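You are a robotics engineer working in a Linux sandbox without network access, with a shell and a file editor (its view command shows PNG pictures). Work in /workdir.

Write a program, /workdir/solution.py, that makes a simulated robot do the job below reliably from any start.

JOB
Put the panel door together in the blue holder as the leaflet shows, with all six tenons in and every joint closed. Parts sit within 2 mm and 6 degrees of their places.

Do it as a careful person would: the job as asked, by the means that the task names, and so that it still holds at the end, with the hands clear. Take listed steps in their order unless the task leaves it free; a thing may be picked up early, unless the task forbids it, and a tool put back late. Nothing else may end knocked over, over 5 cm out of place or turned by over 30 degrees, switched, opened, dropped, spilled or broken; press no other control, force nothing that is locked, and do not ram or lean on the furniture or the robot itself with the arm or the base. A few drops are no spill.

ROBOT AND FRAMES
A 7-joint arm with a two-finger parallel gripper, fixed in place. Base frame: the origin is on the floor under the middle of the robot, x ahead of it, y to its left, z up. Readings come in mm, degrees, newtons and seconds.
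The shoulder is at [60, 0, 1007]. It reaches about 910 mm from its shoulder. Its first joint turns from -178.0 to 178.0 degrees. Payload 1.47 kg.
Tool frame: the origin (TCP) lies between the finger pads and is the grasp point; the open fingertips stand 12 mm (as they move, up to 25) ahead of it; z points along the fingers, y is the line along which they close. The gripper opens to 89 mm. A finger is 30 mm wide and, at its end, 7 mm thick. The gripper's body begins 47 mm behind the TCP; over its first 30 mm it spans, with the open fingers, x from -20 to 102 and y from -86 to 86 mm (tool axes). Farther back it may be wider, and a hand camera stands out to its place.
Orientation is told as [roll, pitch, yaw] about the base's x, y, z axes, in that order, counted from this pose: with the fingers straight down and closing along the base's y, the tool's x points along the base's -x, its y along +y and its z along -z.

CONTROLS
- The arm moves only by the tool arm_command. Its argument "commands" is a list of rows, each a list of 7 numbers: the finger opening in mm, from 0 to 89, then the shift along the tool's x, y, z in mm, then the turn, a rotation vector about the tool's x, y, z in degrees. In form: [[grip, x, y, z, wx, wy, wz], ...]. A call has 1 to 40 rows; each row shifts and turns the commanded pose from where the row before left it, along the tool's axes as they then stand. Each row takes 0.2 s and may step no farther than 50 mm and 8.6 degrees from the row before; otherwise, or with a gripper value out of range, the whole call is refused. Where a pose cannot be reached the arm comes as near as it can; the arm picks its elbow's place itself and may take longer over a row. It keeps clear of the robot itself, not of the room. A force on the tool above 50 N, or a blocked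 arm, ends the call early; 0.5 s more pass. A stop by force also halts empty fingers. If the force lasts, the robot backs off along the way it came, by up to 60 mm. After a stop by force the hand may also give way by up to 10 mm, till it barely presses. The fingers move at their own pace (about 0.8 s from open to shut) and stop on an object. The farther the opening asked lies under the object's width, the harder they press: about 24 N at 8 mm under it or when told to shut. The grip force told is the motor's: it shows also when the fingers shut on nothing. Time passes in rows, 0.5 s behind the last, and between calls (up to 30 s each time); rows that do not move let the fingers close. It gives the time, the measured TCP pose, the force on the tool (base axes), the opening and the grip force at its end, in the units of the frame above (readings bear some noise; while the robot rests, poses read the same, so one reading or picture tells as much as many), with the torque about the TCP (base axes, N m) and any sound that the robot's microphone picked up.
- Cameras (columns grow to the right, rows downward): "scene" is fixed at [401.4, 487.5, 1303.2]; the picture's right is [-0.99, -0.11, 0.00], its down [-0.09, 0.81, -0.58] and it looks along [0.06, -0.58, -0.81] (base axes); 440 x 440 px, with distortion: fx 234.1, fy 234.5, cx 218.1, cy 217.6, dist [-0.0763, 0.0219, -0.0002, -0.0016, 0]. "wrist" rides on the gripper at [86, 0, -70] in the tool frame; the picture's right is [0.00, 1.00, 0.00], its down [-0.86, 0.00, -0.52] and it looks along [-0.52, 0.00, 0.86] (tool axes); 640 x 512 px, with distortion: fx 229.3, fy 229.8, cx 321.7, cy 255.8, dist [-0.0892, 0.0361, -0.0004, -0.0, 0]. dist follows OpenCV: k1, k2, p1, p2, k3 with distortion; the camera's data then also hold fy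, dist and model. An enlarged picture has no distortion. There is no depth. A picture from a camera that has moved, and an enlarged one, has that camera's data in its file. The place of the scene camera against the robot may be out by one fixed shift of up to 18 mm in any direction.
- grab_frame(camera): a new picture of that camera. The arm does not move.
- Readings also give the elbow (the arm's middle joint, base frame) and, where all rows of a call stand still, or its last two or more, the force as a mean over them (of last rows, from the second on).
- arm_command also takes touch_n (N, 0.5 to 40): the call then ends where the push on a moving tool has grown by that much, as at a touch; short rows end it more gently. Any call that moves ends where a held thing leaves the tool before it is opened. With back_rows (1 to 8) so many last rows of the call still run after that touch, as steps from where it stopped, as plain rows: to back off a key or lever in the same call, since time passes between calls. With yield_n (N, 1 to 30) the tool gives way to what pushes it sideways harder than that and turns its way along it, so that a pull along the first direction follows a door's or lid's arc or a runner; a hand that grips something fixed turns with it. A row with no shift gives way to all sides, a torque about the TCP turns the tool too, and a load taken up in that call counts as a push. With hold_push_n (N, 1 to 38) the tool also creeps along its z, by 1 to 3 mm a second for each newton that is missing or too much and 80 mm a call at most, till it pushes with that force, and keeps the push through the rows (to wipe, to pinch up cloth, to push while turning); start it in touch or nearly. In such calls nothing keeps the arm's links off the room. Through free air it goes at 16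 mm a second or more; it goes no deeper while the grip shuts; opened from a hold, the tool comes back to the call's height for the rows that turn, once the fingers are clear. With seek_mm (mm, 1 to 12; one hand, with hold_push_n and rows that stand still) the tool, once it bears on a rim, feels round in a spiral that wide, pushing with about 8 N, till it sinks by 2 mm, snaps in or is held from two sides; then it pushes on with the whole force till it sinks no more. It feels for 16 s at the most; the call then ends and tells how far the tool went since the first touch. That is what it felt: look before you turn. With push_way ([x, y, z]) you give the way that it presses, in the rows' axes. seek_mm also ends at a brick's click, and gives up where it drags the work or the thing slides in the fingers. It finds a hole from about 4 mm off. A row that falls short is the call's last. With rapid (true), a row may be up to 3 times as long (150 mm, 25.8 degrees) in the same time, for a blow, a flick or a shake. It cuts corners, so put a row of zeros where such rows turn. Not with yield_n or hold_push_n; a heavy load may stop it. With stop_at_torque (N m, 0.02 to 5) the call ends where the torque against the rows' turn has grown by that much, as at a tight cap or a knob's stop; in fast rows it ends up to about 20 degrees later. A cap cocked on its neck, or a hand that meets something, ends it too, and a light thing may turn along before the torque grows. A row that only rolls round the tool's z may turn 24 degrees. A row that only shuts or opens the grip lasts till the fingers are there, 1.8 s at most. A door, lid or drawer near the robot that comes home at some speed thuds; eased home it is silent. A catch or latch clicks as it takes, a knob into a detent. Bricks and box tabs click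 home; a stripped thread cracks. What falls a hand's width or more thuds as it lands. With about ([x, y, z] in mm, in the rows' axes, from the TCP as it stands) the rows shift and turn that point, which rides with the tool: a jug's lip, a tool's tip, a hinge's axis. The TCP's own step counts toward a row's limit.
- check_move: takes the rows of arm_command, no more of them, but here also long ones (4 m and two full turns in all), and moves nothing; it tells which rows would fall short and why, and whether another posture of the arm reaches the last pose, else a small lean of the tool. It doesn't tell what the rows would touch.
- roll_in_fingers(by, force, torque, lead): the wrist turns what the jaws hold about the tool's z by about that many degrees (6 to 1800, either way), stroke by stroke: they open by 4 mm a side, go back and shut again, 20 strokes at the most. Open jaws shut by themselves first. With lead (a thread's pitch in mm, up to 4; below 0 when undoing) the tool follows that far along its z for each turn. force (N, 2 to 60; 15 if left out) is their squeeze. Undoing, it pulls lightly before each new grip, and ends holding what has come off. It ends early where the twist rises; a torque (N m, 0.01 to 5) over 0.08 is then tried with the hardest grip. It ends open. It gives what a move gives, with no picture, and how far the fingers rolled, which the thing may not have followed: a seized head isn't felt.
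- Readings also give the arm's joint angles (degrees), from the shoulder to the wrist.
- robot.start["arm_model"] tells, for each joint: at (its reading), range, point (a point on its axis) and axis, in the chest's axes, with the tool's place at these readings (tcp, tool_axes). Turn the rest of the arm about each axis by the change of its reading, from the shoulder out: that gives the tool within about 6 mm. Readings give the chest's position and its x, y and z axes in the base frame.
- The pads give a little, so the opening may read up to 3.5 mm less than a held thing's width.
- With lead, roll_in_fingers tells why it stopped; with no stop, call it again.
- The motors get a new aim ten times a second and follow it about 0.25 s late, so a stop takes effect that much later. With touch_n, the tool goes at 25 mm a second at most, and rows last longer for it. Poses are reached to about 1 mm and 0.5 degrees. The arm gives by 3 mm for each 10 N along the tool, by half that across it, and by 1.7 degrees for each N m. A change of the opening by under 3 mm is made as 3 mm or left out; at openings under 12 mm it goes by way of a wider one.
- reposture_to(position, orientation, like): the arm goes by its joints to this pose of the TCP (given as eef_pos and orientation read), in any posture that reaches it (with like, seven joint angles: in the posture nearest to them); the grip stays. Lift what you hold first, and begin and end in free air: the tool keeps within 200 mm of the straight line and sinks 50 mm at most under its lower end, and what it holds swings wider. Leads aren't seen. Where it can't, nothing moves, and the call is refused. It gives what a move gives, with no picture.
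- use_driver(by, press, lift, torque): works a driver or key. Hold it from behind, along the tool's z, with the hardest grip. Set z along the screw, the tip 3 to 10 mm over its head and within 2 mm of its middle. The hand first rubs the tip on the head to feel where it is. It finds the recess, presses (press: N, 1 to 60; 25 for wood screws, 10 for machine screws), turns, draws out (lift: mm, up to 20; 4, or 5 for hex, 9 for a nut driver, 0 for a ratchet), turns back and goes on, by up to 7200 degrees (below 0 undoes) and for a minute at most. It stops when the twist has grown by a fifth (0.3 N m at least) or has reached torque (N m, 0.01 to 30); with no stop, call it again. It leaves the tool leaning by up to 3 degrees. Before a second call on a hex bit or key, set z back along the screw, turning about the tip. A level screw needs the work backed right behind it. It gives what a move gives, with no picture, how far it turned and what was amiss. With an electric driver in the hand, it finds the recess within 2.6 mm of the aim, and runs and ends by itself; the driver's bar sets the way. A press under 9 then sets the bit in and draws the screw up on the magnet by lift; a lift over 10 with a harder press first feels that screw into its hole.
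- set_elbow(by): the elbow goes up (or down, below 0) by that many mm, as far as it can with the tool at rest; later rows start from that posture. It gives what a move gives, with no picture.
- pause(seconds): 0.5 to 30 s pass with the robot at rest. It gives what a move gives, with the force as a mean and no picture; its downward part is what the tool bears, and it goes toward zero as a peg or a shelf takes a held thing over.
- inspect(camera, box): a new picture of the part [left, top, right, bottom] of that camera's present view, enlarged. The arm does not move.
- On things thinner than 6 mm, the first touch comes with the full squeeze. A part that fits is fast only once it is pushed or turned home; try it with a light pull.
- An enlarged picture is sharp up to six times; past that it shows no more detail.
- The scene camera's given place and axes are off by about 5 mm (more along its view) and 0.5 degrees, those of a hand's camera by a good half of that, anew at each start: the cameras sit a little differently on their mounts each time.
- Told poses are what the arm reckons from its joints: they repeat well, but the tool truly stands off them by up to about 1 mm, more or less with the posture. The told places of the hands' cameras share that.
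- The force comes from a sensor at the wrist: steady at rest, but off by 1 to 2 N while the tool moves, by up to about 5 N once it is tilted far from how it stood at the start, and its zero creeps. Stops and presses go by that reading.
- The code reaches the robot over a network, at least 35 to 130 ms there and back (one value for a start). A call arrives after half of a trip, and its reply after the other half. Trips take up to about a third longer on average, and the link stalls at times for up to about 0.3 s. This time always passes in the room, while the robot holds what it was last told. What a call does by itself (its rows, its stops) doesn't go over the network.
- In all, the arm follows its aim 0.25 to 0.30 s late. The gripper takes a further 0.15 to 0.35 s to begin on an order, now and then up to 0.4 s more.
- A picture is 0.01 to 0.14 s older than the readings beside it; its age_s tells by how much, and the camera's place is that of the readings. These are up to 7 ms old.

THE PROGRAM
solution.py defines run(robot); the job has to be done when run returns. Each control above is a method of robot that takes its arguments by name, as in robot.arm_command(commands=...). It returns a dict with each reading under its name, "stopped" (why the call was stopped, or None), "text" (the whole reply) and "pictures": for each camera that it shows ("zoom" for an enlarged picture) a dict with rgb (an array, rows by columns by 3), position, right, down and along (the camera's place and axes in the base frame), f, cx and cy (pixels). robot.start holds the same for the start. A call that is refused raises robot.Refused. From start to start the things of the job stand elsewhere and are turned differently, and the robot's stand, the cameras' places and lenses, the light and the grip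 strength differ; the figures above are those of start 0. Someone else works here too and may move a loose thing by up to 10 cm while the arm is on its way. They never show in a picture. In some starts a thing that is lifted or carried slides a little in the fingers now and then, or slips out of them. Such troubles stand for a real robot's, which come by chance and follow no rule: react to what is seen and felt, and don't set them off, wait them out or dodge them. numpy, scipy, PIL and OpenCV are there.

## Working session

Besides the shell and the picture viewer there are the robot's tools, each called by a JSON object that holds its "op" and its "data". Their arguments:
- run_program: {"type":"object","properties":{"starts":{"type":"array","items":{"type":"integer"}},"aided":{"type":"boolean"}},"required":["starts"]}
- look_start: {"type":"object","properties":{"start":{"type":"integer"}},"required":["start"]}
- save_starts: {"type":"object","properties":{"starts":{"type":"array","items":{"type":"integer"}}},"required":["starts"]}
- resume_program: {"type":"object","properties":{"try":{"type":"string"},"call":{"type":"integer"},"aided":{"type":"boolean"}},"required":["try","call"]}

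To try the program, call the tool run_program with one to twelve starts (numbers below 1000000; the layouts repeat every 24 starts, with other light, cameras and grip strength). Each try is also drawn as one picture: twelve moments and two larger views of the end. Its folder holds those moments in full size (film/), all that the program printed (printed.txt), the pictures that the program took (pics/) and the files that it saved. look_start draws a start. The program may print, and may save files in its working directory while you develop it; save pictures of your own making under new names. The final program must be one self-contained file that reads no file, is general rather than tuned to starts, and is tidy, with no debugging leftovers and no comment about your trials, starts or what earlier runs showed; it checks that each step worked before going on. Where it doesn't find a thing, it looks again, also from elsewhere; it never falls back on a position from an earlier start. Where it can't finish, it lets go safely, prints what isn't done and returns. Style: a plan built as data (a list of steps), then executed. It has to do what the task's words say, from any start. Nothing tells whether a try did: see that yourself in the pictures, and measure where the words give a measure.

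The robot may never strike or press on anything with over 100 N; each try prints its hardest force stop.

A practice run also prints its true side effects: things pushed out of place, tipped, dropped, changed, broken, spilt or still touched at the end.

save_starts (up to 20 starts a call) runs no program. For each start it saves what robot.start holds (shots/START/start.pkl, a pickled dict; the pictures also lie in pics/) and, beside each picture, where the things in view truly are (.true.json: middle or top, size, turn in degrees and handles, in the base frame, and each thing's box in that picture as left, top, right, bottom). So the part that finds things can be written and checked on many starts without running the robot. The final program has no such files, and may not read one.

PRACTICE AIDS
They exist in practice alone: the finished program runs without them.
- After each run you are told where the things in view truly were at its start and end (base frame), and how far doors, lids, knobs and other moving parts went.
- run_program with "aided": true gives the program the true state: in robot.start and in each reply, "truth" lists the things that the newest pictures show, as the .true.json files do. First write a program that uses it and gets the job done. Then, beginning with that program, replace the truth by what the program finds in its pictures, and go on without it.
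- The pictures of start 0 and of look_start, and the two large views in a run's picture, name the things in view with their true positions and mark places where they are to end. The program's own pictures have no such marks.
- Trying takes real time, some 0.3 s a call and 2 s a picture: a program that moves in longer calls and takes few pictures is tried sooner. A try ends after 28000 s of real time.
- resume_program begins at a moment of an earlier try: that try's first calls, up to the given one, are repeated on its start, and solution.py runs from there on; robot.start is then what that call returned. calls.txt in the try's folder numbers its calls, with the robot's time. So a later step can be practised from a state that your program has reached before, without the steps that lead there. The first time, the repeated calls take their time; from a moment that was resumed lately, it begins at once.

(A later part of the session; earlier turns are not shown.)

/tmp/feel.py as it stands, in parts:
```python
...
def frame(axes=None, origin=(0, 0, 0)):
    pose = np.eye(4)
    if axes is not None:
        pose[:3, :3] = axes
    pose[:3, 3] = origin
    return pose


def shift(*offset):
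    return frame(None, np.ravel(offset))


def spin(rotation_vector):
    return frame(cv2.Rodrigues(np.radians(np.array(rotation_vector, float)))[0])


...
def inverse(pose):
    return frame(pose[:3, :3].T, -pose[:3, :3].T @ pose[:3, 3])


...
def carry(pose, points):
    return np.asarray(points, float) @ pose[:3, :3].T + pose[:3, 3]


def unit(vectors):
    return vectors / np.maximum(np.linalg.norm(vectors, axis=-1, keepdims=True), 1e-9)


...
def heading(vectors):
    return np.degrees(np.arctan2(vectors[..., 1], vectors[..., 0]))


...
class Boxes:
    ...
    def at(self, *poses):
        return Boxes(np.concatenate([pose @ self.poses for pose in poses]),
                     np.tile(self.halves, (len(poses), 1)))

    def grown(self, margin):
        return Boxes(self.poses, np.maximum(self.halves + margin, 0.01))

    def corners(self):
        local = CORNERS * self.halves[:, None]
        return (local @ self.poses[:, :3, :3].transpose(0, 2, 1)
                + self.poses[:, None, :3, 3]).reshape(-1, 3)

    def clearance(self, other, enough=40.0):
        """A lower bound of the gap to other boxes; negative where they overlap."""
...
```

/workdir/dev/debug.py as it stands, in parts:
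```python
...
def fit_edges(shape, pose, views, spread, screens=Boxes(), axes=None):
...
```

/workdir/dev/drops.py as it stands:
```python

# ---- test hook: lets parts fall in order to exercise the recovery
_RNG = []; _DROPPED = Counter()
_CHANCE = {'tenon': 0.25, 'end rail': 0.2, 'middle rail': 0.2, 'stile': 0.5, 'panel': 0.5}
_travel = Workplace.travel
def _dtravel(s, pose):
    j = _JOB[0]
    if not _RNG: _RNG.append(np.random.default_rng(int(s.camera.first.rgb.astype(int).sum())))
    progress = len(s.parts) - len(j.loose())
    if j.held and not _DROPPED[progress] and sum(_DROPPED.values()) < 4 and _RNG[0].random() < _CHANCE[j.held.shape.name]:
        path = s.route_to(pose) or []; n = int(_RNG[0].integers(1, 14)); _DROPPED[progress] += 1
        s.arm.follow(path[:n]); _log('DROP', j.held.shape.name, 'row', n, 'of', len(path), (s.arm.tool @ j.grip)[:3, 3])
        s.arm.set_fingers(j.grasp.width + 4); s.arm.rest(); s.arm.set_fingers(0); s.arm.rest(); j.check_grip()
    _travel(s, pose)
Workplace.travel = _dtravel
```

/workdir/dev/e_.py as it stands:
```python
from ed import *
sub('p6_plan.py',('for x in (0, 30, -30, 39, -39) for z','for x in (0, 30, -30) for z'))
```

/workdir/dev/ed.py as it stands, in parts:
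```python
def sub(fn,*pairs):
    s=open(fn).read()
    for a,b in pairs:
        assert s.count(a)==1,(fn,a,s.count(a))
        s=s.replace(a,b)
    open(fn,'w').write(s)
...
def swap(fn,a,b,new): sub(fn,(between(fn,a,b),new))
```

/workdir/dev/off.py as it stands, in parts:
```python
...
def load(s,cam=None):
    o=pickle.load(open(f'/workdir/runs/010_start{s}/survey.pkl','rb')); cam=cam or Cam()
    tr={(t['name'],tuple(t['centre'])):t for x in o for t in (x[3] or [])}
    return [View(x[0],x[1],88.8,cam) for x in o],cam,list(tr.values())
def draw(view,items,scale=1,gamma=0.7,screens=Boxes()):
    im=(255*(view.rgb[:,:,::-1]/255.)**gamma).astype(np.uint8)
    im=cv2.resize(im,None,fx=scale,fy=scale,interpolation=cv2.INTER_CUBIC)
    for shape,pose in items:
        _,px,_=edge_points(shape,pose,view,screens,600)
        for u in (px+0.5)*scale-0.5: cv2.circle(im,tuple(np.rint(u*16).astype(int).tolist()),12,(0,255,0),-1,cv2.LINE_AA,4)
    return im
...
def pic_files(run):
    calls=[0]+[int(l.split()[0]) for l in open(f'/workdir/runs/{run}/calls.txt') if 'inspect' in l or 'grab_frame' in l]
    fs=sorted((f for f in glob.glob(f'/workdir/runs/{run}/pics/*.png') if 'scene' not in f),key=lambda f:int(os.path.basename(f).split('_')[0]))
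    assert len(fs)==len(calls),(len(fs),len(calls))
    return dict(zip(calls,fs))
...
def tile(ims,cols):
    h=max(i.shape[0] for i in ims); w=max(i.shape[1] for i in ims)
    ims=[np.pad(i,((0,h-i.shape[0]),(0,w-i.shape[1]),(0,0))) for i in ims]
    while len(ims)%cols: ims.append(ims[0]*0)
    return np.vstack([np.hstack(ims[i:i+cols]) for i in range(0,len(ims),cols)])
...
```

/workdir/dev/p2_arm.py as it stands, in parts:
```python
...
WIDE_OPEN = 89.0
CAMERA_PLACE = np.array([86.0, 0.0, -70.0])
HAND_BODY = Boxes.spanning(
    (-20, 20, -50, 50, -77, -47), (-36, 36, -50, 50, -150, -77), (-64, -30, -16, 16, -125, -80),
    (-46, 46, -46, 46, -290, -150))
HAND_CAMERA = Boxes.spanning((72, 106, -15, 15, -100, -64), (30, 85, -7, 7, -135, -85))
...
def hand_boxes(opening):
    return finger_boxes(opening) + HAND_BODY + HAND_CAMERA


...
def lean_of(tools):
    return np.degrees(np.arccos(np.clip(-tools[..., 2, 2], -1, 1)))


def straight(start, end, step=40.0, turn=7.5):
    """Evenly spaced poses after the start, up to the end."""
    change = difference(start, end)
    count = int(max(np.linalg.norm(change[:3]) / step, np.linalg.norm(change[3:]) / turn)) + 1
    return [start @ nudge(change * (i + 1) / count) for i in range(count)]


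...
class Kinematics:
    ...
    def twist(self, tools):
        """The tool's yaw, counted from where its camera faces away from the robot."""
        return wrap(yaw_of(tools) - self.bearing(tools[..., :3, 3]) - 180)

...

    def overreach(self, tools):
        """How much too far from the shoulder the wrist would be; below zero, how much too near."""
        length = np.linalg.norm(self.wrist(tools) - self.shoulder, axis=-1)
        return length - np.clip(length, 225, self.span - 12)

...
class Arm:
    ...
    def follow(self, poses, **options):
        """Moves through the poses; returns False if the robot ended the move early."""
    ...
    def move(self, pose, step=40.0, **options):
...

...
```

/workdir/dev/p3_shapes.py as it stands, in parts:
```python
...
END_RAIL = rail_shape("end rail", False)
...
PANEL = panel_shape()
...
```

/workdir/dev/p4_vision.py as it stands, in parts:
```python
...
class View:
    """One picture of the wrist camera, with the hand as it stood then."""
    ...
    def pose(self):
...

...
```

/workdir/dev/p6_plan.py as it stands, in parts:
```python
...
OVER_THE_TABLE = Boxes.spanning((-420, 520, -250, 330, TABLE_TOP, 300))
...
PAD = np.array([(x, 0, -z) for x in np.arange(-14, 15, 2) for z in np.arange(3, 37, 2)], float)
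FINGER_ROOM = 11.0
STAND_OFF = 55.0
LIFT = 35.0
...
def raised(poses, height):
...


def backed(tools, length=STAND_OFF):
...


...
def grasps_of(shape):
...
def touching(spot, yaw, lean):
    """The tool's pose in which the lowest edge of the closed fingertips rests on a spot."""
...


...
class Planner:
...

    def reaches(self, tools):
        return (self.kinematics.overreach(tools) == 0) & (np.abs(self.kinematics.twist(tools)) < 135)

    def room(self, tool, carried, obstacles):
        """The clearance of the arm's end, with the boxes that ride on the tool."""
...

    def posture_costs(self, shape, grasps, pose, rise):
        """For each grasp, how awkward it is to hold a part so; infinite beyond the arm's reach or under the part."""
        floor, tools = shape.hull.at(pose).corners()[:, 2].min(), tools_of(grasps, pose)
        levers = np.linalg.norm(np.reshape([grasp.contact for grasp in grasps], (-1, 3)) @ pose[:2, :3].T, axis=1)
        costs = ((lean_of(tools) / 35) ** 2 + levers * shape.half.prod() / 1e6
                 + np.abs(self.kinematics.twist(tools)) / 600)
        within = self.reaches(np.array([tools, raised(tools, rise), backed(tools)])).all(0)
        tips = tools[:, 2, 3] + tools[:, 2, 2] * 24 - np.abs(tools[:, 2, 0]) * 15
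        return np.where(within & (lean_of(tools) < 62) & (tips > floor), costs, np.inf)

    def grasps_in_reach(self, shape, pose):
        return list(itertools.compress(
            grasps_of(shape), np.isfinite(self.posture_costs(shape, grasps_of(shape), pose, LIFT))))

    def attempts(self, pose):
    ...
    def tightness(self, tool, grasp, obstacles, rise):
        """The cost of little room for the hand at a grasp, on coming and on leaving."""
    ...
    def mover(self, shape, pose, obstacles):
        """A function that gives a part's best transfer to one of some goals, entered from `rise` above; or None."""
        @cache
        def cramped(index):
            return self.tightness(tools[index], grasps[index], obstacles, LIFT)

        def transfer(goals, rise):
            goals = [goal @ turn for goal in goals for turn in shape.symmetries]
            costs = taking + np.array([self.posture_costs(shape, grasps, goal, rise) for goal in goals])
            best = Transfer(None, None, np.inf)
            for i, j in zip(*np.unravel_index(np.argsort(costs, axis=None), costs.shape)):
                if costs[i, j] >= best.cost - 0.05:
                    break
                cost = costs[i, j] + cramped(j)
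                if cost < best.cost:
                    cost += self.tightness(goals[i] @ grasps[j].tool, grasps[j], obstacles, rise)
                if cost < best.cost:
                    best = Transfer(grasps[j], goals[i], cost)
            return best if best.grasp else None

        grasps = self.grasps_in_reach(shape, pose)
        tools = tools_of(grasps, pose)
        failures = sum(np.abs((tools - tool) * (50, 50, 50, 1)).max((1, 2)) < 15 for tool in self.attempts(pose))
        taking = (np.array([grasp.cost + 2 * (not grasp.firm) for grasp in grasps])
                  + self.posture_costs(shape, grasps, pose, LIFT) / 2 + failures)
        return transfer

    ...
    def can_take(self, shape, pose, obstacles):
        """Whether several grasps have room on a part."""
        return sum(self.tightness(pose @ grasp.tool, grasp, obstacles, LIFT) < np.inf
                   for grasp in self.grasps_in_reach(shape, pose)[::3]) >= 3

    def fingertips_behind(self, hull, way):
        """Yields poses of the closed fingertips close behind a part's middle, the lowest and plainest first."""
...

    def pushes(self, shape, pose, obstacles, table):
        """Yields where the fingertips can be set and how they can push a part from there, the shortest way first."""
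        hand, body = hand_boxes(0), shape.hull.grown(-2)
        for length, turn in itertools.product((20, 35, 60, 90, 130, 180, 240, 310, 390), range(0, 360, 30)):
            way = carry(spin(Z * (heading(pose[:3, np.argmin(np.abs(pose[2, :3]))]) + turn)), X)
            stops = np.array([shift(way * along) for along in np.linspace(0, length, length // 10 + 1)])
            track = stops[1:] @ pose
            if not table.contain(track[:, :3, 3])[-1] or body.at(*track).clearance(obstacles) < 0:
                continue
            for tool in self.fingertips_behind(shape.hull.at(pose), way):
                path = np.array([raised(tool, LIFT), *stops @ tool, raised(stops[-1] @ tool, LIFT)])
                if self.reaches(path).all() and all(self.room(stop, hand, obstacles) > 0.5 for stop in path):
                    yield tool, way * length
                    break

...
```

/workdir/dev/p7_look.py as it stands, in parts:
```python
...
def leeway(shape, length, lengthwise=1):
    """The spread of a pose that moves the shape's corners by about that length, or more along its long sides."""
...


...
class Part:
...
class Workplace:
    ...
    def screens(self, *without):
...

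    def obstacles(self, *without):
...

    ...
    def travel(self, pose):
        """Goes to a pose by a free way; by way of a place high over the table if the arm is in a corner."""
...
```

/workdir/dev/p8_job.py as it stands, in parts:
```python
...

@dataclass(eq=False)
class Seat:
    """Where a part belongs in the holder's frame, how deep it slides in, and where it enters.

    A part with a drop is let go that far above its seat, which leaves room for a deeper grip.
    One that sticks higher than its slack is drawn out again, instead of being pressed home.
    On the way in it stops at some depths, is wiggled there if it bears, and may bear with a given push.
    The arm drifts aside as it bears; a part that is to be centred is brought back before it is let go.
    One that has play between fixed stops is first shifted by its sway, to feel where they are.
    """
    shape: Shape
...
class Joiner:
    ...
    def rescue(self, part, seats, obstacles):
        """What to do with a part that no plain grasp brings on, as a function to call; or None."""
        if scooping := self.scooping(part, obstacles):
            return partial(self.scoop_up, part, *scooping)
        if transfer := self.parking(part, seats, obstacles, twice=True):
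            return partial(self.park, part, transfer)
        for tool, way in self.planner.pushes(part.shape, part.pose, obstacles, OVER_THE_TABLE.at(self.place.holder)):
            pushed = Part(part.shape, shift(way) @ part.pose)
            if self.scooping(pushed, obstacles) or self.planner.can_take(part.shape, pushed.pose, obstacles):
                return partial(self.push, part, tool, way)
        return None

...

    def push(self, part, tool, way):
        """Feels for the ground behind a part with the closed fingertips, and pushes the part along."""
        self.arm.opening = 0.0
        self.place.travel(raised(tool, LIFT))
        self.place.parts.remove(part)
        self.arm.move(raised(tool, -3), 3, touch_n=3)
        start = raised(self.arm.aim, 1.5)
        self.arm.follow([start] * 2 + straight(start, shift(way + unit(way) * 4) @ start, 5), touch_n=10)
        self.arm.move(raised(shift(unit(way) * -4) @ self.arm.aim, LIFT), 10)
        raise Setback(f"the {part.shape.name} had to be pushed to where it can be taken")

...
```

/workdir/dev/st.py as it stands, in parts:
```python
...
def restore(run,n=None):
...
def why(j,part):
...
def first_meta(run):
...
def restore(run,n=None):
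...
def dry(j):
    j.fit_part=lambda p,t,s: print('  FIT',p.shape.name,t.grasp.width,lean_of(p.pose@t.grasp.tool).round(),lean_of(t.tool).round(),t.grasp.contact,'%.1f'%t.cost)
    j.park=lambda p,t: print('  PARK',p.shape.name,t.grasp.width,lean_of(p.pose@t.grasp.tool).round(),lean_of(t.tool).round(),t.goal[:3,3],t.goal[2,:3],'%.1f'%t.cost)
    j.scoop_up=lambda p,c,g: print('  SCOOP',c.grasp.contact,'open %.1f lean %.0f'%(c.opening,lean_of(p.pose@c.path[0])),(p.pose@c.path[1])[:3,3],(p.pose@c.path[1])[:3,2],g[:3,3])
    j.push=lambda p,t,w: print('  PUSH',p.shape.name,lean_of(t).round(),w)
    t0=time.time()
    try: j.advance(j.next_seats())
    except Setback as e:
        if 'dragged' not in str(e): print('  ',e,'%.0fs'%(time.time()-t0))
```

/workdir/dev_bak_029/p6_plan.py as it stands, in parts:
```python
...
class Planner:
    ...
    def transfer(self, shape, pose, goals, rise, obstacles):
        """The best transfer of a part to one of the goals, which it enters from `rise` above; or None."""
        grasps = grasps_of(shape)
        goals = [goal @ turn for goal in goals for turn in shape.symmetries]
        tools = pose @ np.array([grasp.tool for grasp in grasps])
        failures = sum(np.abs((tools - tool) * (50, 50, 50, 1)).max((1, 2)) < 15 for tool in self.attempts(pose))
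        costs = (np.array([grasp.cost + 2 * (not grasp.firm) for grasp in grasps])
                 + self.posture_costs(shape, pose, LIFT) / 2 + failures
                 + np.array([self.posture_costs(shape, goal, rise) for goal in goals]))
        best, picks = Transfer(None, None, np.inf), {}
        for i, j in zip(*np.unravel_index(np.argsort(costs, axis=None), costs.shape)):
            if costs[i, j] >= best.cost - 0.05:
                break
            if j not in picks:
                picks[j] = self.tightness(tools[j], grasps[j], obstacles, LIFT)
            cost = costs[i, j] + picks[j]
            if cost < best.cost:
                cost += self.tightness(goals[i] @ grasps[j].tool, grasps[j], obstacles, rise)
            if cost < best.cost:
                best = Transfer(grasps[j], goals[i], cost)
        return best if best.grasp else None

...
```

View /tmp/m.png

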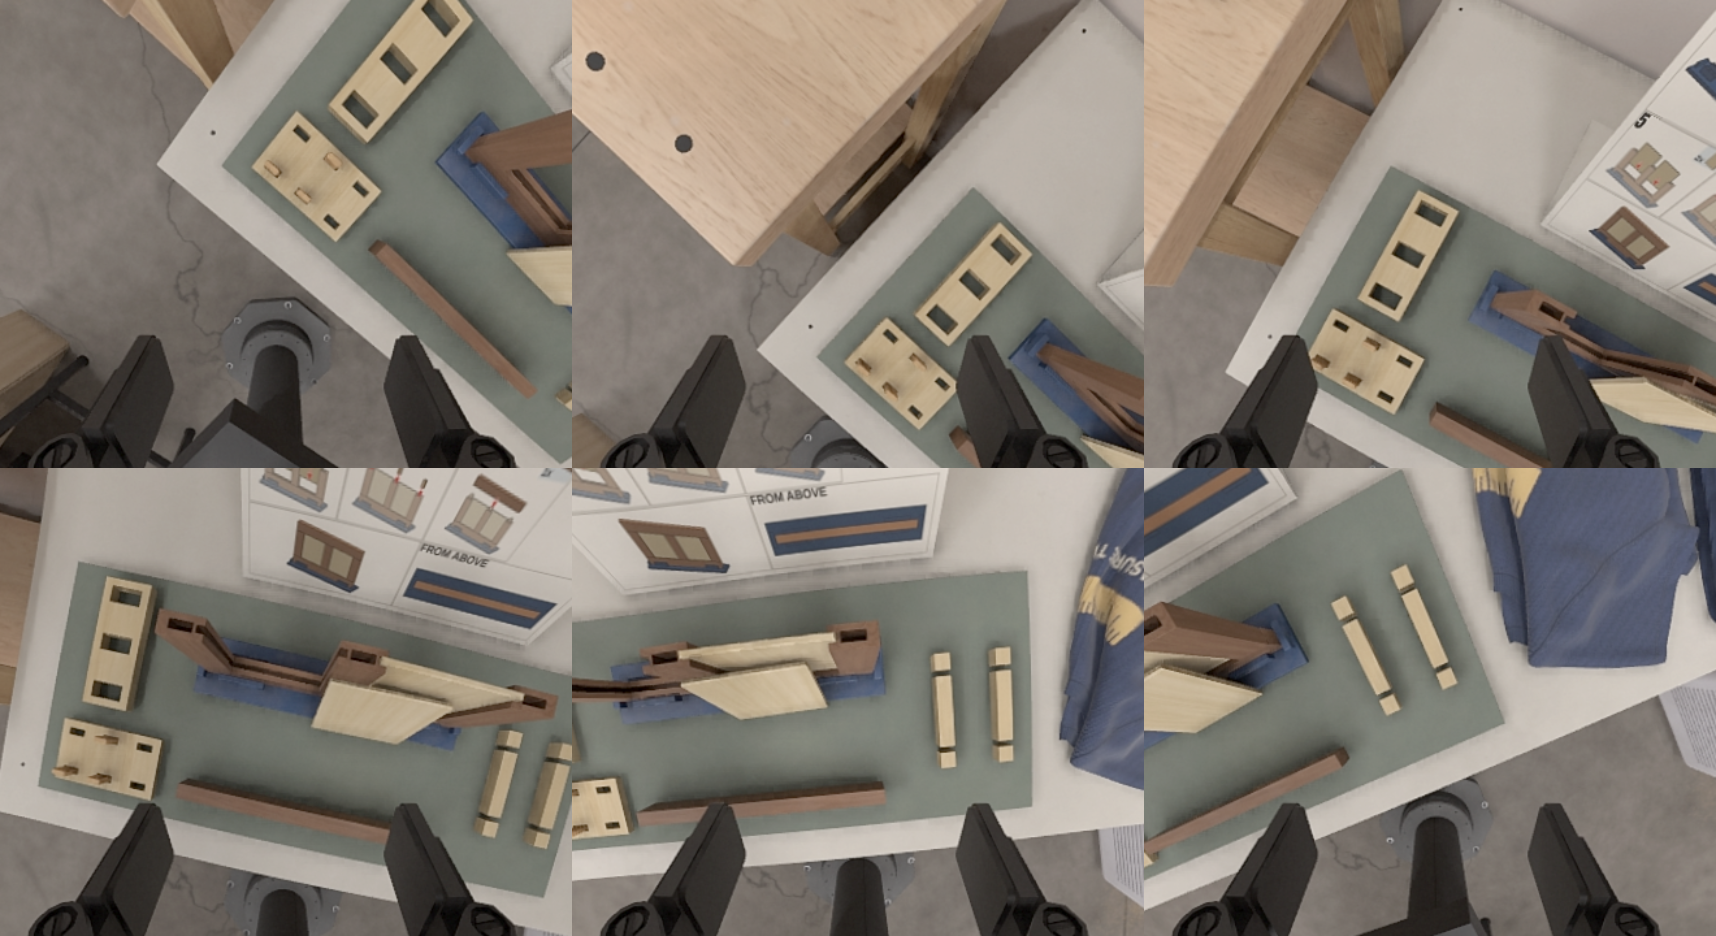

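```bash
cd /workdir/dev; export PYTHONPATH=.:$PYTHONPATH; cat > u3.py <<'E'
from st import *
import st
S=pickle.load(open('/workdir/runs/037_start1008/states.pkl','rb'))
n=[s['n'] for s in S if sum(i is not None for _,_,i in s['parts'])==8][0]
j=restore('037_start1008',n); W=j.place
for p in W.parts: print(p.shape.name,carry(inverse(W.holder),p.pose[:3,3]),p.seat is not None)
run='036_start1008'; F=first_meta('037_start1008')
def va(call):
    fn=pic_files(run)[call]; d=json.load(open(fn[:-4]+'.json')); d['rgb']=cv2.imread(fn)[:,:,::-1].copy()
    return View(d,frame(np.c_[d['right'],d['down'],d['along']],d['position'])@F,89,j.camera)
views=[va(c) for c in (409,411,413,415,417,419)]
P=[p for p in W.parts if p.shape is PANEL and not p.seat][0]
best=None
for side in (0,90):
    for tilt in (10,15,20,25):
        g=W.holder@shift(44,-27,56)@spin(X*-tilt)@spin(Y*side)
        f=fit_edges(PANEL,g,views,leeway(PANEL,3,3),W.screens(P)); L=inverse(W.holder)@f.pose
        print(side,tilt,'%.2f %.2f'%(f.support,f.merit),L[:3,3],L[:3,0],L[:3,1])
        if best is None or f.merit>best.merit: best=f
pickle.dump((n,best.pose),open('/tmp/p1008.pkl','wb'))
cv2.imwrite('/tmp/m.png',tile([draw(v,[(PANEL,best.pose)],2)[300:760,500:1150] for v in views[3:5]],2))
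P.pose=best.pose; why(j,P); dry(j)
E
python u3.py
```

```text
tenon [-284.47 -129.77    8.1 ] False
tenon [-334.47 -129.59    8.03] False
tenon [-234.   -184.95    7.9 ] False
panel [300.92 -23.84  59.57] False
stile [  -0.12 -170.07   10.  ] False
stile [ 0.98 -0.97 19.94] True
tenon [-148.84   -0.72   39.59] True
tenon [150.72  -0.86  39.6 ] True
tenon [ 0.62 -1.1  39.72] True
end rail [-149.22   -0.7   102.54] True
middle rail [  0.34  -0.63 102.57] True
end rail [149.78  -0.82 102.61] True
panel [ 74.51  -0.69 101.9 ] True
0 10 0.74 1.00 [ 43.74 -27.68  55.37] [ 1.    0.02 -0.01] [-0.02  0.96 -0.29]
0 15 0.88 1.12 [ 43.85 -26.75  59.57] [ 1.    0.03 -0.  ] [-0.03  0.95 -0.31]
0 20 0.89 1.13 [ 43.84 -26.77  59.61] [ 1.    0.03 -0.  ] [-0.03  0.95 -0.31]
0 25 0.89 1.14 [ 43.84 -26.8   59.58] [ 1.    0.03 -0.01] [-0.03  0.95 -0.31]
90 10 0.66 0.87 [ 37.45 -28.43  64.42] [-0.02 -0.3  -0.95] [-0.06  0.95 -0.3 ]
90 15 0.72 0.96 [ 49.33 -22.26  64.69] [-0.02 -0.28 -0.96] [-0.06  0.96 -0.28]
90 20 0.65 0.85 [ 38.71 -26.93  67.11] [-0.03 -0.34 -0.94] [-0.06  0.94 -0.34]
90 25 0.56 0.77 [ 48.53 -26.09  63.17] [ 0.02 -0.36 -0.93] [-0.01  0.93 -0.36]
panel [679.77  37.07 819.13] long axis [0.31 0.   0.95] grasps 1970 lean ok 700 reach ok 0
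  free 0 []
   no panel can be taken as it lies 14s
```

```bash
cd /workdir/dev; export PYTHONPATH=.:$PYTHONPATH; cat ed.py; cat > /tmp/e.py <<'E'
from ed import *
sub('p2_arm.py',
('''CAMERA_PLACE = np.array([86.0, 0.0, -70.0])
''','''CAMERA_PLACE = np.array([86.0, 0.0, -70.0])
# How much of the arm's full stretch is left unused: as a rule, and to get at a far part.
RESERVE, LEAST_RESERVE = 12.0, 4.0
'''),
('def overreach(self, tools):','def overreach(self, tools, reserve=RESERVE):'),
('self.span - 12)','self.span - reserve)'))
sub('p6_plan.py',
('''    def reaches(self, tools):
        return (self.kinematics.overreach(tools) == 0)''','''    def reaches(self, tools, reserve=RESERVE):
        return (self.kinematics.overreach(tools, reserve) == 0)'''),
('def posture_costs(self, shape, grasps, pose, rise):','def posture_costs(self, shape, grasps, pose, rise=LIFT, reserve=LEAST_RESERVE):'),
('''                 + np.abs(self.kinematics.twist(tools)) / 600)
        within = self.reaches(np.array([tools, raised(tools, rise), backed(tools)])).all(0)
''','''                 + np.abs(self.kinematics.twist(tools)) / 600)
        stops = np.array([tools, raised(tools, rise), backed(tools)])
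        costs += np.abs(self.kinematics.overreach(stops)).max(0)
        within = self.reaches(stops, reserve).all(0)
'''),
('''        return list(itertools.compress(
            grasps_of(shape), np.isfinite(self.posture_costs(shape, grasps_of(shape), pose, LIFT))))
''','''        grasps = grasps_of(shape)
        return list(itertools.compress(grasps, np.isfinite(self.posture_costs(shape, grasps, pose))))
'''),
('self.posture_costs(shape, grasps, goal, rise) for','self.posture_costs(shape, grasps, goal, rise, RESERVE) for'),
('self.posture_costs(shape, grasps, pose, LIFT) / 2','self.posture_costs(shape, grasps, pose) / 2'),
('''    def pushes(self, shape, pose, obstacles, table):
        """Yields where the fingertips can be set and how they can push a part from there, the shortest way first."""
        hand, body = hand_boxes(0), shape.hull.grown(-2)
        for length, turn in itertools.product((20, 35, 60, 90, 130, 180, 240, 310, 390), range(0, 360, 30)):
''','''    def fingertips_on(self, hull, way):
        """Yields poses of the closed fingertips on a part's top, from its middle to its leading end."""
        pose, half = hull.poses[0], hull.halves[0]
        inner = np.maximum(half - 7 * (np.arange(3) != np.abs(pose[2, :3]).argmax()), 0)
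        for lean, ahead in itertools.product((0, 25, 45, 55), (0, 30, 100)):
            spot = carry(pose, np.clip((way * ahead + Z * 200) @ pose[:3, :3], -inner, inner))
            overhang = 11 if ahead and not lean else 0
            yield touching(spot + way * overhang, heading(way), np.cross(Z, way)[:2] * lean)

    def pushes(self, shape, pose, obstacles, table):
        """Yields the ways to shift a part with the fingertips: pushes from behind, then drags; the shortest first."""
        hand, body, hull = hand_boxes(0), shape.hull.grown(-2), shape.hull.at(pose)
        for on_top, length, turn in itertools.product(
                (False, True), (20, 35, 60, 90, 130, 180, 240, 310, 390), range(0, 360, 30)):
            # A tall part that is dragged tips over instead, and has to be brought well past its balance.
            if on_top and length < 0.4 * np.ptp(hull.corners()[:, 2]):
                continue
'''),
('''            for tool in self.fingertips_behind(shape.hull.at(pose), way):
''','''            for tool in (self.fingertips_on if on_top else self.fingertips_behind)(hull, way):
'''),
('''                if self.reaches(path).all() and all(self.room(stop, hand, obstacles) > 0.5 for stop in path):
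                    yield tool, way * length
''','''                if (self.reaches(path, LEAST_RESERVE).all()
                        and all(self.room(stop, hand, obstacles) > 0.5 for stop in path)):
                    yield Push(tool, way * length, on_top)
'''),
('''@dataclass
class Transfer:''','''@dataclass
class Push:
    """Where the closed fingertips are set, behind a part or on top of it, and the way that they then go."""
    tool: np.ndarray
    way: np.ndarray
    on_top: bool


@dataclass
class Transfer:'''))
sub('p8_job.py',
('''        for tool, way in self.planner.pushes(part.shape, part.pose, obstacles, OVER_THE_TABLE.at(self.place.holder)):
            pushed = Part(part.shape, shift(way) @ part.pose)
''','''        for push in self.planner.pushes(part.shape, part.pose, obstacles, OVER_THE_TABLE.at(self.place.holder)):
            pushed = Part(part.shape, shift(push.way) @ part.pose)
'''),
('partial(self.push, part, tool, way)','partial(self.push, part, push)'),
('''    def push(self, part, tool, way):
        """Feels for the ground behind a part with the closed fingertips, and pushes the part along."""
        self.arm.opening = 0.0
        self.place.travel(raised(tool, LIFT))
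        self.place.parts.remove(part)
        self.arm.move(raised(tool, -3), 3, touch_n=3)
        start = raised(self.arm.aim, 1.5)
        self.arm.follow([start] * 2 + straight(start, shift(way + unit(way) * 4) @ start, 5), touch_n=10)
        self.arm.move(raised(shift(unit(way) * -4) @ self.arm.aim, LIFT), 10)
''','''    def push(self, part, push):
        """Feels for the ground behind a part, or for its top, with the closed fingertips and shifts the part."""
        self.arm.opening = 0.0
        self.place.travel(raised(push.tool, LIFT))
        self.place.parts.remove(part)
        self.arm.move(raised(push.tool, -3), 3, touch_n=3)
        start, extra = raised(self.arm.aim, 0 if push.on_top else 1.5), unit(push.way) * 4
        end = shift(push.way + extra) @ start
        if push.on_top:
            self.arm.follow([start] * 4 + straight(start, end, 2), hold_push_n=5, push_way=(-start[2, :3]).tolist())
            self.arm.aim = self.arm.tool
        else:
            self.arm.follow([start] * 2 + straight(start, end, 5), touch_n=10)
        self.arm.move(raised(shift(-extra) @ self.arm.aim, LIFT), 10)
'''))
sub('st.py',("j.push=lambda p,t,w: print('  PUSH',p.shape.name,lean_of(t).round(),w)","j.push=lambda p,u: print('  DRAG' if u.on_top else '  PUSH',p.shape.name,lean_of(u.tool).round(),u.way,carry(u.tool,Z*24.5))"))
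E
python /tmp/e.py; grep -n "push" debug.py drops.py | head; cat > u4.py <<'E'
from st import *
n,pose=pickle.load(open('/tmp/p1008.pkl','rb'))
j=restore('037_start1008',n); W=j.place; P=[p for p in W.parts if p.shape is PANEL and not p.seat][0]
for dy in (0,-3,-6):
    P.pose=shift(dy,0,-3)@pose; why(j,P); t=time.time(); dry(j); print('%.0fs'%(time.time()-t))
j=restore('037_start1014',229); W=j.place
j0=restore('037_start1014',44); base=[p for p in j0.place.parts if p.shape is END_RAIL and p.pose[2,3]<760][0].pose
r=[p for p in W.parts if p.shape is END_RAIL and not p.seat][0]
for xy in ((888,340),(925,350),(850,400)):
  for yaw in (0,45,90):
    r.pose=frame((spin(Z*yaw)@base)[:3,:3],(*xy,750)); print(xy,'yaw',yaw); dry(j)
E
python u4.py
```

```text
def sub(fn,*pairs):
    s=open(fn).read()
    for a,b in pairs:
        assert s.count(a)==1,(fn,a,s.count(a))
        s=s.replace(a,b)
    open(fn,'w').write(s)
def between(fn,a,b):
    s=open(fn).read(); i=s.index(a); return s[i:s.index(b,i) if b else None]
def swap(fn,a,b,new): sub(fn,(between(fn,a,b),new))
debug.py:76:_before(Joiner, 'push', lambda s, p, t, w: _log('PUSH', _pp(p), w, 'lean %.0f' % lean_of(t)))
panel [679.77  37.07 816.13] long axis [0.31 0.   0.95] grasps 1970 lean ok 700 reach ok 0
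  free 0 []
   no panel can be taken as it lies 15s
15s
panel [676.77  37.07 816.13] long axis [0.31 0.   0.95] grasps 1970 lean ok 700 reach ok 0
  free 0 []
   no panel can be taken as it lies 14s
14s
panel [673.77  37.07 816.13] long axis [0.31 0.   0.95] grasps 1970 lean ok 700 reach ok 1
  free 0 []
  best room -38.84323735054551 6.0 61.93577553998842
   [('holder', np.float64(-16.9)), ('parts board', np.float64(-29.1)), ('stile', np.float64(-33.1)), ('tenon', np.float64(-20.9)), ('end rail', np.float64(-38.8)), ('panel', np.float64(-21.8))]
   no panel can be taken as it lies 26s
26s
(888, 340) yaw 0
  PARK end rail 40.0 45.0 45.0 [555.95  -9.88 811.65] [-0. -0. -1.] 7.3
(888, 340) yaw 45
   no end rail can be taken as it lies 6s
(888, 340) yaw 90
   no end rail can be taken as it lies 4s
(925, 350) yaw 0
   no end rail can be taken as it lies 5s
(925, 350) yaw 45
   no end rail can be taken as it lies 4s
(925, 350) yaw 90
   no end rail can be taken as it lies 7s
(850, 400) yaw 0
  PARK end rail 40.0 45.0 45.0 [555.95  -9.88 811.65] [-0. -0. -1.] 7.1
(850, 400) yaw 45
  PARK end rail 40.0 45.0 45.0 [555.95  -9.88 811.65] [-0. -0. -1.] 7.0
(850, 400) yaw 90
   no end rail can be taken as it lies 9s
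```

```bash
cd /workdir/dev; export PYTHONPATH=.:$PYTHONPATH; sed -i "s/lambda s, p, t, w: _log('PUSH', _pp(p), w, 'lean %.0f' % lean_of(t))/lambda s, p, u: _log('DRAG' if u.on_top else 'PUSH', _pp(p), u.way, 'lean %.0f' % lean_of(u.tool))/" debug.py; cat > u5.py <<'E'
from st import *
def lst(j,p):
    W=j.place; obs=W.obstacles(p); n=0
    for u in j.planner.pushes(p.shape,p.pose,obs,OVER_THE_TABLE.at(W.holder)):
        q=shift(u.way)@p.pose; G=j.planner.grasps_in_reach(p.shape,q); free=sum(j.planner.tightness(q@g.tool,g,obs,LIFT)<np.inf for g in G)
        print('   ',u.on_top,u.way,'lean %.0f'%lean_of(u.tool),len(G),free); n+=1
        if n>14: break
def ways(j,p,way):
    P=j.planner; obs=j.place.obstacles(p)
    print('  body',p.shape.hull.grown(-2).at(shift(way*10)@p.pose,shift(way*35)@p.pose).clearance(obs))
    for t in P.fingertips_on(p.hull,way): print('     lean %.0f'%lean_of(t),carry(t,Z*24.5),'ov %.1f %.1f'%(P.kinematics.overreach(t,4),P.kinematics.overreach(raised(t,35),4)),'room %.1f %.1f'%(P.room(t,hand_boxes(0),obs),P.room(raised(t,35),hand_boxes(0),obs)))
n,pose=pickle.load(open('/tmp/p1008.pkl','rb'))
j=restore('037_start1008',n); W=j.place; P=[p for p in W.parts if p.shape is PANEL and not p.seat][0]
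P.pose=shift(-3,0,-3)@pose; lst(j,P); ways(j,P,-X)
j=restore('037_start1014',229); W=j.place
j0=restore('037_start1014',44); base=[p for p in j0.place.parts if p.shape is END_RAIL and p.pose[2,3]<760][0].pose
r=[p for p in W.parts if p.shape is END_RAIL and not p.seat][0]
for xy,yaw in (((925,350),0),((888,340),45),((850,400),90)):
    r.pose=frame((spin(Z*yaw)@base)[:3,:3],(*xy,750)); print(xy,'yaw',yaw); lst(j,r); ways(j,r,carry(spin(Z*30),-X))
E
python u5.py
```

```text
  body 2.2786718935322057
     lean 0 [698.23  38.39 881.68] ov 0.0 0.0 room -11.2 -10.1
     lean 0 [687.2   39.2  881.68] ov 0.0 0.0 room -4.5 0.9
     lean 0 [687.15  41.11 881.69] ov 0.0 0.0 room -5.9 0.9
     lean 25 [711.83  38.39 888.02] ov 0.0 0.0 room -17.3 -10.4
     lean 25 [711.81  39.2  888.02] ov 0.0 0.0 room -17.2 -10.4
     lean 25 [711.76  41.11 888.03] ov 0.0 0.0 room -17.2 -10.3
     lean 45 [708.85  38.39 892.29] ov 0.0 0.0 room -16.3 -6.3
     lean 45 [708.83  39.2  892.29] ov 0.0 0.0 room -16.3 -6.2
     lean 45 [708.78  41.11 892.3 ] ov 0.0 0.0 room -16.2 -6.2
     lean 55 [706.85  38.39 893.97] ov 0.0 0.0 room -12.3 -3.9
     lean 55 [706.83  39.2  893.98] ov 0.0 0.0 room -12.3 -3.9
     lean 55 [706.78  41.11 893.99] ov 0.0 0.0 room -12.2 -3.8
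(925, 350) yaw 0
  body 1.8520609645423747
     lean 0 [925.01 350.   759.98] ov 212.4 214.1 room 13.6 11.9
     lean 0 [889.51 331.65 759.97] ov 172.6 174.4 room -9.9 -9.9
     lean 0 [859.9  331.82 759.97] ov 145.3 147.1 room -11.7 -0.4
     lean 25 [936.79 356.8  766.32] ov 119.5 119.1 room -8.6 -4.2
     lean 25 [910.82 343.95 766.32] ov 90.7 90.3 room -17.7 -12.2
     lean 25 [881.21 344.12 766.32] ov 63.2 62.8 room -12.4 1.0
     lean 45 [934.21 355.31 770.59] ov 61.3 57.3 room -22.4 -14.7
     lean 45 [908.24 342.46 770.59] ov 32.7 28.6 room -27.0 -14.4
     lean 45 [878.63 342.63 770.59] ov 5.5 1.2 room -6.4 11.1
     lean 55 [932.47 354.31 772.27] ov 46.3 40.2 room -27.4 -18.9
     lean 55 [906.51 341.46 772.27] ov 18.1 11.7 room -27.2 -9.6
     lean 55 [876.9  341.63 772.27] ov 0.0 0.0 room -5.0 15.9
(888, 340) yaw 45
    False [19.35  5.07  0.  ] lean 35 2 0
    False [33.86  8.87  0.  ] lean 45 0 0
    True [-19.29   5.29   0.  ] lean 55 8 0
    True [-33.76   9.25   0.  ] lean 55 11 3
    True [-57.87  15.86   0.  ] lean 55 19 5
  body -2.434269233353973
     lean 0 [888.   340.   759.98] ov 174.4 176.2 room -1.8 -1.8
     lean 0 [852.5  319.5  759.97] ov 133.8 135.6 room -17.3 0.3
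     lean 0 [829.87 304.72 759.97] ov 107.3 109.2 room 0.9 18.4
     lean 25 [899.79 346.81 766.32] ov 81.5 81.0 room -13.0 -7.5
     lean 25 [873.81 331.81 766.32] ov 51.8 51.4 room -14.5 3.0
     lean 25 [851.17 317.03 766.32] ov 25.4 25.0 room 3.7 21.2
     lean 45 [897.2  345.32 770.59] ov 23.5 19.4 room -21.2 -4.6
     lean 45 [871.22 330.32 770.59] ov 0.0 0.0 room -1.1 16.4
     lean 45 [848.59 315.54 770.59] ov 0.0 0.0 room 17.1 31.0
     lean 55 [895.47 344.32 772.27] ov 9.1 2.6 room -17.4 0.1
     lean 55 [869.49 329.32 772.27] ov 0.0 0.0 room -8.8 21.2
     lean 55 [846.86 314.54 772.27] ov 0.0 0.0 room -3.2 22.1
(850, 400) yaw 90
    False [17.38  9.9   0.  ] lean 45 0 0
    False [10.1  17.26  0.  ] lean 45 0 0
    True [-17.38  -9.9    0.  ] lean 45 0 0
    True [-10.1  -17.26   0.  ] lean 55 0 0
    True [-30.41 -17.33   0.  ] lean 45 0 0
    True [-17.67 -30.21   0.  ] lean 55 0 0
    True [-52.13 -29.7    0.  ] lean 45 0 0
    True [-30.3  -51.79   0.  ] lean 55 0 0
    True [-45.44 -77.68   0.  ] lean 55 0 0
  body 1.8520609645428294
     lean 0 [850.   400.01 759.98] ov 164.8 166.6 room 19.9 40.0
     lean 0 [827.39 379.43 759.97] ov 135.4 137.2 room 19.9 40.0
     lean 0 [827.19 344.09 759.97] ov 120.1 122.0 room 13.9 25.1
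     lean 25 [861.78 406.81 766.32] ov 71.2 70.7 room 19.9 40.0
     lean 25 [848.7  391.73 766.32] ov 52.8 52.3 room 19.9 40.0
     lean 25 [848.49 356.39 766.32] ov 37.8 37.3 room 15.7 29.4
     lean 45 [859.2  405.32 770.59] ov 13.1 8.8 room 19.9 40.0
     lean 45 [846.11 390.24 770.59] ov 0.0 0.0 room 19.9 40.0
     lean 45 [845.91 354.9  770.59] ov 0.0 0.0 room 19.9 40.0
     lean 55 [857.47 404.32 772.27] ov 0.0 0.0 room 10.6 40.0
     lean 55 [844.38 389.24 772.27] ov 0.0 0.0 room 10.6 33.0
     lean 55 [844.18 353.9  772.27] ov 0.0 0.0 room -4.3 20.2
```

```bash
cd /workdir/dev; export PYTHONPATH=.:$PYTHONPATH; cat > /tmp/e.py <<'E'
from ed import *
swap('p6_plan.py','    def fingertips_on','    def pushes','''    def fingertips_on(self, hull, way):
        """Yields poses of the closed fingertips on a part's top, the most upright and central first."""
        pose, half, across = hull.poses[0], hull.halves[0], np.cross(Z, way)
        inner = np.maximum(half - 7 * (np.arange(3) != np.abs(pose[2, :3]).argmax()), 0)
        for (lean, overhang), ahead, aside in itertools.product(DRAG_STANCES, (0, 100), (0, 35, -35)):
            spot = np.clip((way * ahead + across * aside + Z * 200) @ pose[:3, :3], -inner, inner)
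            yield touching(carry(pose, spot) + way * overhang, heading(way), across[:2] * lean)

''')
sub('p6_plan.py',
('''FINGER_ROOM = 11.0
''','''# To drag a part, the tool leans by so much, and the fingertips' middle stands so far ahead of the spot.
DRAG_STANCES = [(0, 0), (0, 11), (0, 15), (25, 0), (40, 0), (45, 0), (50, 0), (55, 0)]
FINGER_ROOM = 11.0
'''),
('if on_top and length < 0.4 * np.ptp(hull.corners()[:, 2]):','if on_top and not 0.4 * np.ptp(hull.corners()[:, 2]) < length < 150:'),
('''        return sum(self.tightness(pose @ grasp.tool, grasp, obstacles, LIFT) < np.inf
                   for grasp in self.grasps_in_reach(shape, pose)[::3]) >= 3
''','''        grasps = self.grasps_in_reach(shape, pose)
        return sum(self.tightness(pose @ grasp.tool, grasp, obstacles, LIFT) < np.inf
                   for grasp in grasps[::3 if len(grasps) > 60 else 1]) >= 3
'''))
E
python /tmp/e.py; python u4.py
```

```text
panel [679.77  37.07 816.13] long axis [0.31 0.   0.95] grasps 1970 lean ok 700 reach ok 0
  free 0 []
   no panel can be taken as it lies 8s
8s
panel [676.77  37.07 816.13] long axis [0.31 0.   0.95] grasps 1970 lean ok 700 reach ok 0
  free 0 []
  DRAG panel 0.0 [-59.98  -1.64   0.  ] [684.19   2.99 881.49]
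5s
panel [673.77  37.07 816.13] long axis [0.31 0.   0.95] grasps 1970 lean ok 700 reach ok 1
  free 0 []
  best room -38.84323735054551 6.0 61.93577553998842
   [('holder', np.float64(-16.9)), ('parts board', np.float64(-29.1)), ('stile', np.float64(-33.1)), ('tenon', np.float64(-20.9)), ('end rail', np.float64(-38.8)), ('panel', np.float64(-21.8))]
  DRAG panel 0.0 [-59.98  -1.64   0.  ] [685.19   3.1  881.49]
7s
(888, 340) yaw 0
  PARK end rail 40.0 45.0 45.0 [555.95  -9.88 811.65] [-0. -0. -1.] 7.3
(888, 340) yaw 45
  DRAG end rail 45.0 [-33.76   9.25   0.  ] [849.64 307.42 770.59]
(888, 340) yaw 90
   no end rail can be taken as it lies 3s
(925, 350) yaw 0
  DRAG end rail 55.0 [-90.     0.51   0.  ] [878.05 337.27 772.27]
(925, 350) yaw 45
   no end rail can be taken as it lies 4s
(925, 350) yaw 90
   no end rail can be taken as it lies 4s
(850, 400) yaw 0
  PARK end rail 40.0 45.0 45.0 [555.95  -9.88 811.65] [-0. -0. -1.] 7.1
(850, 400) yaw 45
  PARK end rail 40.0 45.0 45.0 [555.95  -9.88 811.65] [-0. -0. -1.] 7.0
(850, 400) yaw 90
   no end rail can be taken as it lies 5s
```

```bash
cd /workdir/dev; cat debug.py | cut -c1-220; cat drops.py | cut -c1-200; ls ../runs | grep -i -v "^0[0-9][0-9]_start[0-9]*$" | head; tail -3 ../runs/036_start1014/calls.txt
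```

```text
# ======== development harness (not part of the final program)
import pickle, time, sys, traceback
np.set_printoptions(precision=2, suppress=True, linewidth=200)
_LOG = []; _FITS = []; _N = [0, 0.0]; _TRUTH = {}; _PIC = {}
def _log(*a):
    line = '%03d %5.0f ' % tuple(_N) + ' '.join(str(x) for x in a)
    with open('log.txt', 'a') as f: f.write(line + '\n')
_SEEN = []; _JOB = []
def _watch(out):
    held = _JOB and _JOB[0].held
    for t in out['truth']:
        c = np.array(t['centre'], float)
        if not any(w in t['name'] for w in ('rail', 'stile', 'tenon', 'panel', 'leaflet', 'holder', 'board')): continue
        if held and held.shape.name in t['name'] and np.linalg.norm(c - (_JOB[0].arm.tool @ _JOB[0].grip)[:3, 3]) < 4: continue
        if not any(n == t['name'] and np.linalg.norm(c - p) < 2.5 for n, p in _SEEN):
            _SEEN.append((t['name'], c))
            if _N[0] > 20: _log('TRUTH', t['name'], c, {k: v for k, v in t.items() if 'turn' in k or 'tilt' in k or 'yaw' in k})
_ji = Joiner.__init__
def _jinit(s, r): _ji(s, r); _JOB.append(s)
Joiner.__init__ = _jinit
class _Robot:
    def __init__(s, r):
        s._r = r; s.start = r.start; s.Refused = r.Refused
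        if r.start.get('truth'): _watch(r.start)
    def __getattr__(s, name):
        def call(**k):
            _N[0] += 1
            try: out = getattr(s._r, name)(**k)
            except s.Refused as e:
                _log('REFUSED', name, e); raise
            _N[1] = out.get('clock', _N[1])
            for p in (out.get('pictures') or {}).values(): p['call'] = _N[0]
            if out.get('truth'):
                _watch(out)
                for c, p in (out.get('pictures') or {}).items(): _BOXES.append((_N[0], c, {k: v for k, v in p.items() if k != 'rgb'}, out['truth']))
            if name in ('set_elbow',): _log(name, k, out['joint angles'])
            if out.get('stopped'): _log('  stop:', out['stopped'][:150].replace('the force on the tool changed by as much as was asked; the commanded pose now lies on the row\'s line, as far along as the tool got', 'touc
            for w in ('thud', 'click', 'sound', 'crack'):
                if w in out['text'] and name != 'inspect': _log('  SOUND', [l for l in out['text'].split('\n') if w in l][:1]); break
            return out
        return call
_vi = View.__init__
def _vinit(s, picture, tool, opening, camera):
    _vi(s, picture, tool, opening, camera); s.meta = {k: v for k, v in picture.items() if k != 'rgb'}; s.opening = opening
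View.__init__ = _vinit
_fe = fit_edges
def fit_edges(shape, pose, views, spread, screens=Boxes(), axes=None):
    f = _fe(shape, pose, views, spread, screens, axes); who = sys._getframe(1).f_code.co_name
    if who == '<listcomp>': who = sys._getframe(2).f_code.co_name
    if who == 'fits': who = 'measure_grip'
    a = pose if axes is None else axes
    d = difference(a, f.pose @ inverse(pose) @ a)
    if who == '<genexpr>': who = sys._getframe(2).f_code.co_name
    if who not in ('find_holder', 'find_leaflet', 'search', 'calibrate'):
        _log('  fit', who, shape.name, [v.meta.get('call') for v in views][-3:], d, 'sup %.2f/%.2f n %d' % (f.support, f.weakest, f.points))
    _FITS.append(dict(who=who, name=shape.name, edges=shape.edges, solid=(shape.solid.poses, shape.solid.halves), pose=pose, spread=spread, axes=axes,
                      screens=(screens.poses, screens.halves), views=[(v.meta, v.tool, v.opening) for v in views], mount=views[0].camera.mount,
                      tint=views[0].camera.board_tint, result=f.pose, support=f.support, n=_N[0]))
    return f
def _wrap(cls, name, after):
    g = getattr(cls, name)
    def h(s, *a, **k):
        r = g(s, *a, **k); after(s, r, *a, **k); return r
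    setattr(cls, name, h)
def _before(cls, name, fn):
    g = getattr(cls, name)
    def h(s, *a, **k):
        fn(s, *a, **k); return g(s, *a, **k)
    setattr(cls, name, h)
def _pp(p): return '%s@%s yaw%.0f tilt%.1f' % (p.shape.name, p.pose[:3, 3].round(1), heading(p.pose[:3, 0]), angle_between(p.pose[:3, 2], Z))
_before(Joiner, 'fit_part', lambda s, p, t, seat: _log('FIT', _pp(p), '->', seat.pose[:3, 3], 'w%d lean %.0f/%.0f cost %.1f' % (t.grasp.width, lean_of(p.pose @ t.grasp.tool), lean_of(t.tool), t.cost), t.grasp.contact))
_before(Joiner, 'park', lambda s, p, t: _log('PARK', _pp(p), '->', t.goal[:3, 3], 'w%d lean %.0f/%.0f cost %.1f' % (t.grasp.width, lean_of(p.pose @ t.grasp.tool), lean_of(t.tool), t.cost)))
_before(Workplace, 'rise', lambda s, *a: _log('RISE', s.arm.joints.round(), s.arm.aim[:3, 3].round(), len(s.load.poses)))
_before(Joiner, 'push', lambda s, p, u: _log('DRAG' if u.on_top else 'PUSH', _pp(p), u.way, 'lean %.0f' % lean_of(u.tool)))
_before(Joiner, 'scoop_up', lambda s, p, c, g: _log('SCOOP', _pp(p), 'contact', c.grasp.contact, 'open %.1f lean %.0f' % (c.opening, lean_of(p.pose @ c.path[0])), '->', g[:3, 3]))
_before(Joiner, 'take', lambda s, p, *a: _log('  closed gap', s.arm.gap, 'F', s.arm.force))
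_W = [0, 0]
def _w0(s, goal, seat): _W[:] = [s.arm.force, s.arm.torque, goal]
_before(Joiner, 'enters', _w0)
_wrap(Joiner, 'enters', lambda s, r, goal, seat: _log('  enters', r))
_wrap(Joiner, 'lower', lambda s, r, h, force: _log('  lower: above %.2f' % s.above(_W[2]), 'off', (s.arm.tool @ s.grip - _W[2])[:2, 3], 'dF', (s.arm.force - _W[0]).round(1), 'dT', (s.arm.torque - _W[1]) @ s.arm.tool[:3, 
_wrap(Joiner, 'wiggle', lambda s, r, rad: _log('  wiggle', rad, 'above %.2f' % s.above(_W[2]), 'dF', (s.arm.force - _W[0]).round(1), 'dT', (s.arm.torque - _W[1]) @ s.arm.tool[:3, :3]))
_before(Joiner, 'press_home', lambda s, p: _log('PRESS', _pp(p)))
_wrap(Joiner, 'release', lambda s, r, goal, sp: _log('  released', (r - goal)[:3, 3]))
_wrap(Joiner, 'pick', lambda s, r, p, g: _log('  picked gap', s.arm.gap, 'F', s.arm.force, 'q', s.arm.joints.round()))
_wrap(Arm, 'settle_at', lambda s, r, p, m: _log('  settled', (s.tool - p)[:3, 3], difference(p, s.tool)[3:], r, s.force))
_wrap(Workplace, 'take_stock', lambda s, r, v: _log('STOCK', s.holder[:3, 3], s.leaflet is not None, [_pp(p) for p in s.parts if p.seat is None and (p.shape is not TENON or p.pose[2, 2] < 0.99)], len(s.parts)))
_ev = edge_votes
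def edge_votes(*a):
    r = _ev(*a); _log('  votes', r); return r
_fi = Evidence.fill
def _fill(s, shape, pose):
    r = _fi(s, shape, pose)
    if r is not None and r < 0.3 and sys._getframe(1).f_code.co_name == 'is_gone': _log('  fill', shape.name, pose[:3, 3].round(), round(r, 2))
    return r
Evidence.fill = _fill
_si = Setback.__init__
def _sinit(s, *a): _log('SETBACK', *a); _si(s, *a)
Setback.__init__ = _sinit
def _survey(r):
    W = _JOB[0].place; W.arm.opening = WIDE_OPEN
    for st in W.stations(STATIONS[1:4]):
        W.travel(st); x = np.clip(carry(inverse(W.holder), st[:3, 3])[0], -90, 90)
        for z in (30, 170): W.camera.zoom(around(carry(W.holder, (x, 0, z)), (70, 10, 30)))
    pickle.dump(_BOXES, open('boxes.pkl', 'wb'))
_BOXES = []
_C = []
_before(Joiner, 'centre', lambda s, t, sway, m: _C.append(t))
_before(Arm, 'settle_at', lambda s, p, m: _C and _log('  middle', (p - _C.pop())[:3, 3], 'camera side', (inverse(_JOB[0].place.holder) @ p)[:3, 0]))
_run = run
def run(robot):
    t0 = time.time()
    try:
        r = _Robot(robot); _run(r)
    except Exception:
        _log(traceback.format_exc()); print(traceback.format_exc()[-600:])
    pickle.dump(_FITS, open('fits.pkl', 'wb')); _log('END real %.0f cpu %.0f' % (time.time() - t0, time.process_time()))
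_STATES = []
def _dump(s, seats):
    W = s.place; seats_all = [q for st in PLAN for q in st.seats]
    _STATES.append(dict(n=_N[0], holder=W.holder, leaflet=W.leaflet, aim=s.arm.aim, mount=s.camera.mount, tint=s.camera.board_tint,
        parts=[(p.shape.name, p.pose, seats_all.index(p.seat) if p.seat else None) for p in W.parts]))
    pickle.dump(_STATES, open('states.pkl', 'wb'))
_before(Joiner, 'advance', _dump)

# ---- test hook: lets parts fall in order to exercise the recovery
_RNG = []; _DROPPED = Counter()
_CHANCE = {'tenon': 0.25, 'end rail': 0.2, 'middle rail': 0.2, 'stile': 0.5, 'panel': 0.5}
_travel = Workplace.travel
def _dtravel(s, pose):
    j = _JOB[0]
    if not _RNG: _RNG.append(np.random.default_rng(int(s.camera.first.rgb.astype(int).sum())))
    progress = len(s.parts) - len(j.loose())
    if j.held and not _DROPPED[progress] and sum(_DROPPED.values()) < 4 and _RNG[0].random() < _CHANCE[j.held.shape.name]:
        path = s.route_to(pose) or []; n = int(_RNG[0].integers(1, 14)); _DROPPED[progress] += 1
        s.arm.follow(path[:n]); _log('DROP', j.held.shape.name, 'row', n, 'of', len(path), (s.arm.tool @ j.grip)[:3, 3])
        s.arm.set_fingers(j.grasp.width + 4); s.arm.rest(); s.arm.set_fingers(0); s.arm.rest(); j.check_grip()
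    _travel(s, pose)
Workplace.travel = _dtravel
329 719.8 s arm_command
330 719.9 s grab_frame
331 739.5 s arm_command
```

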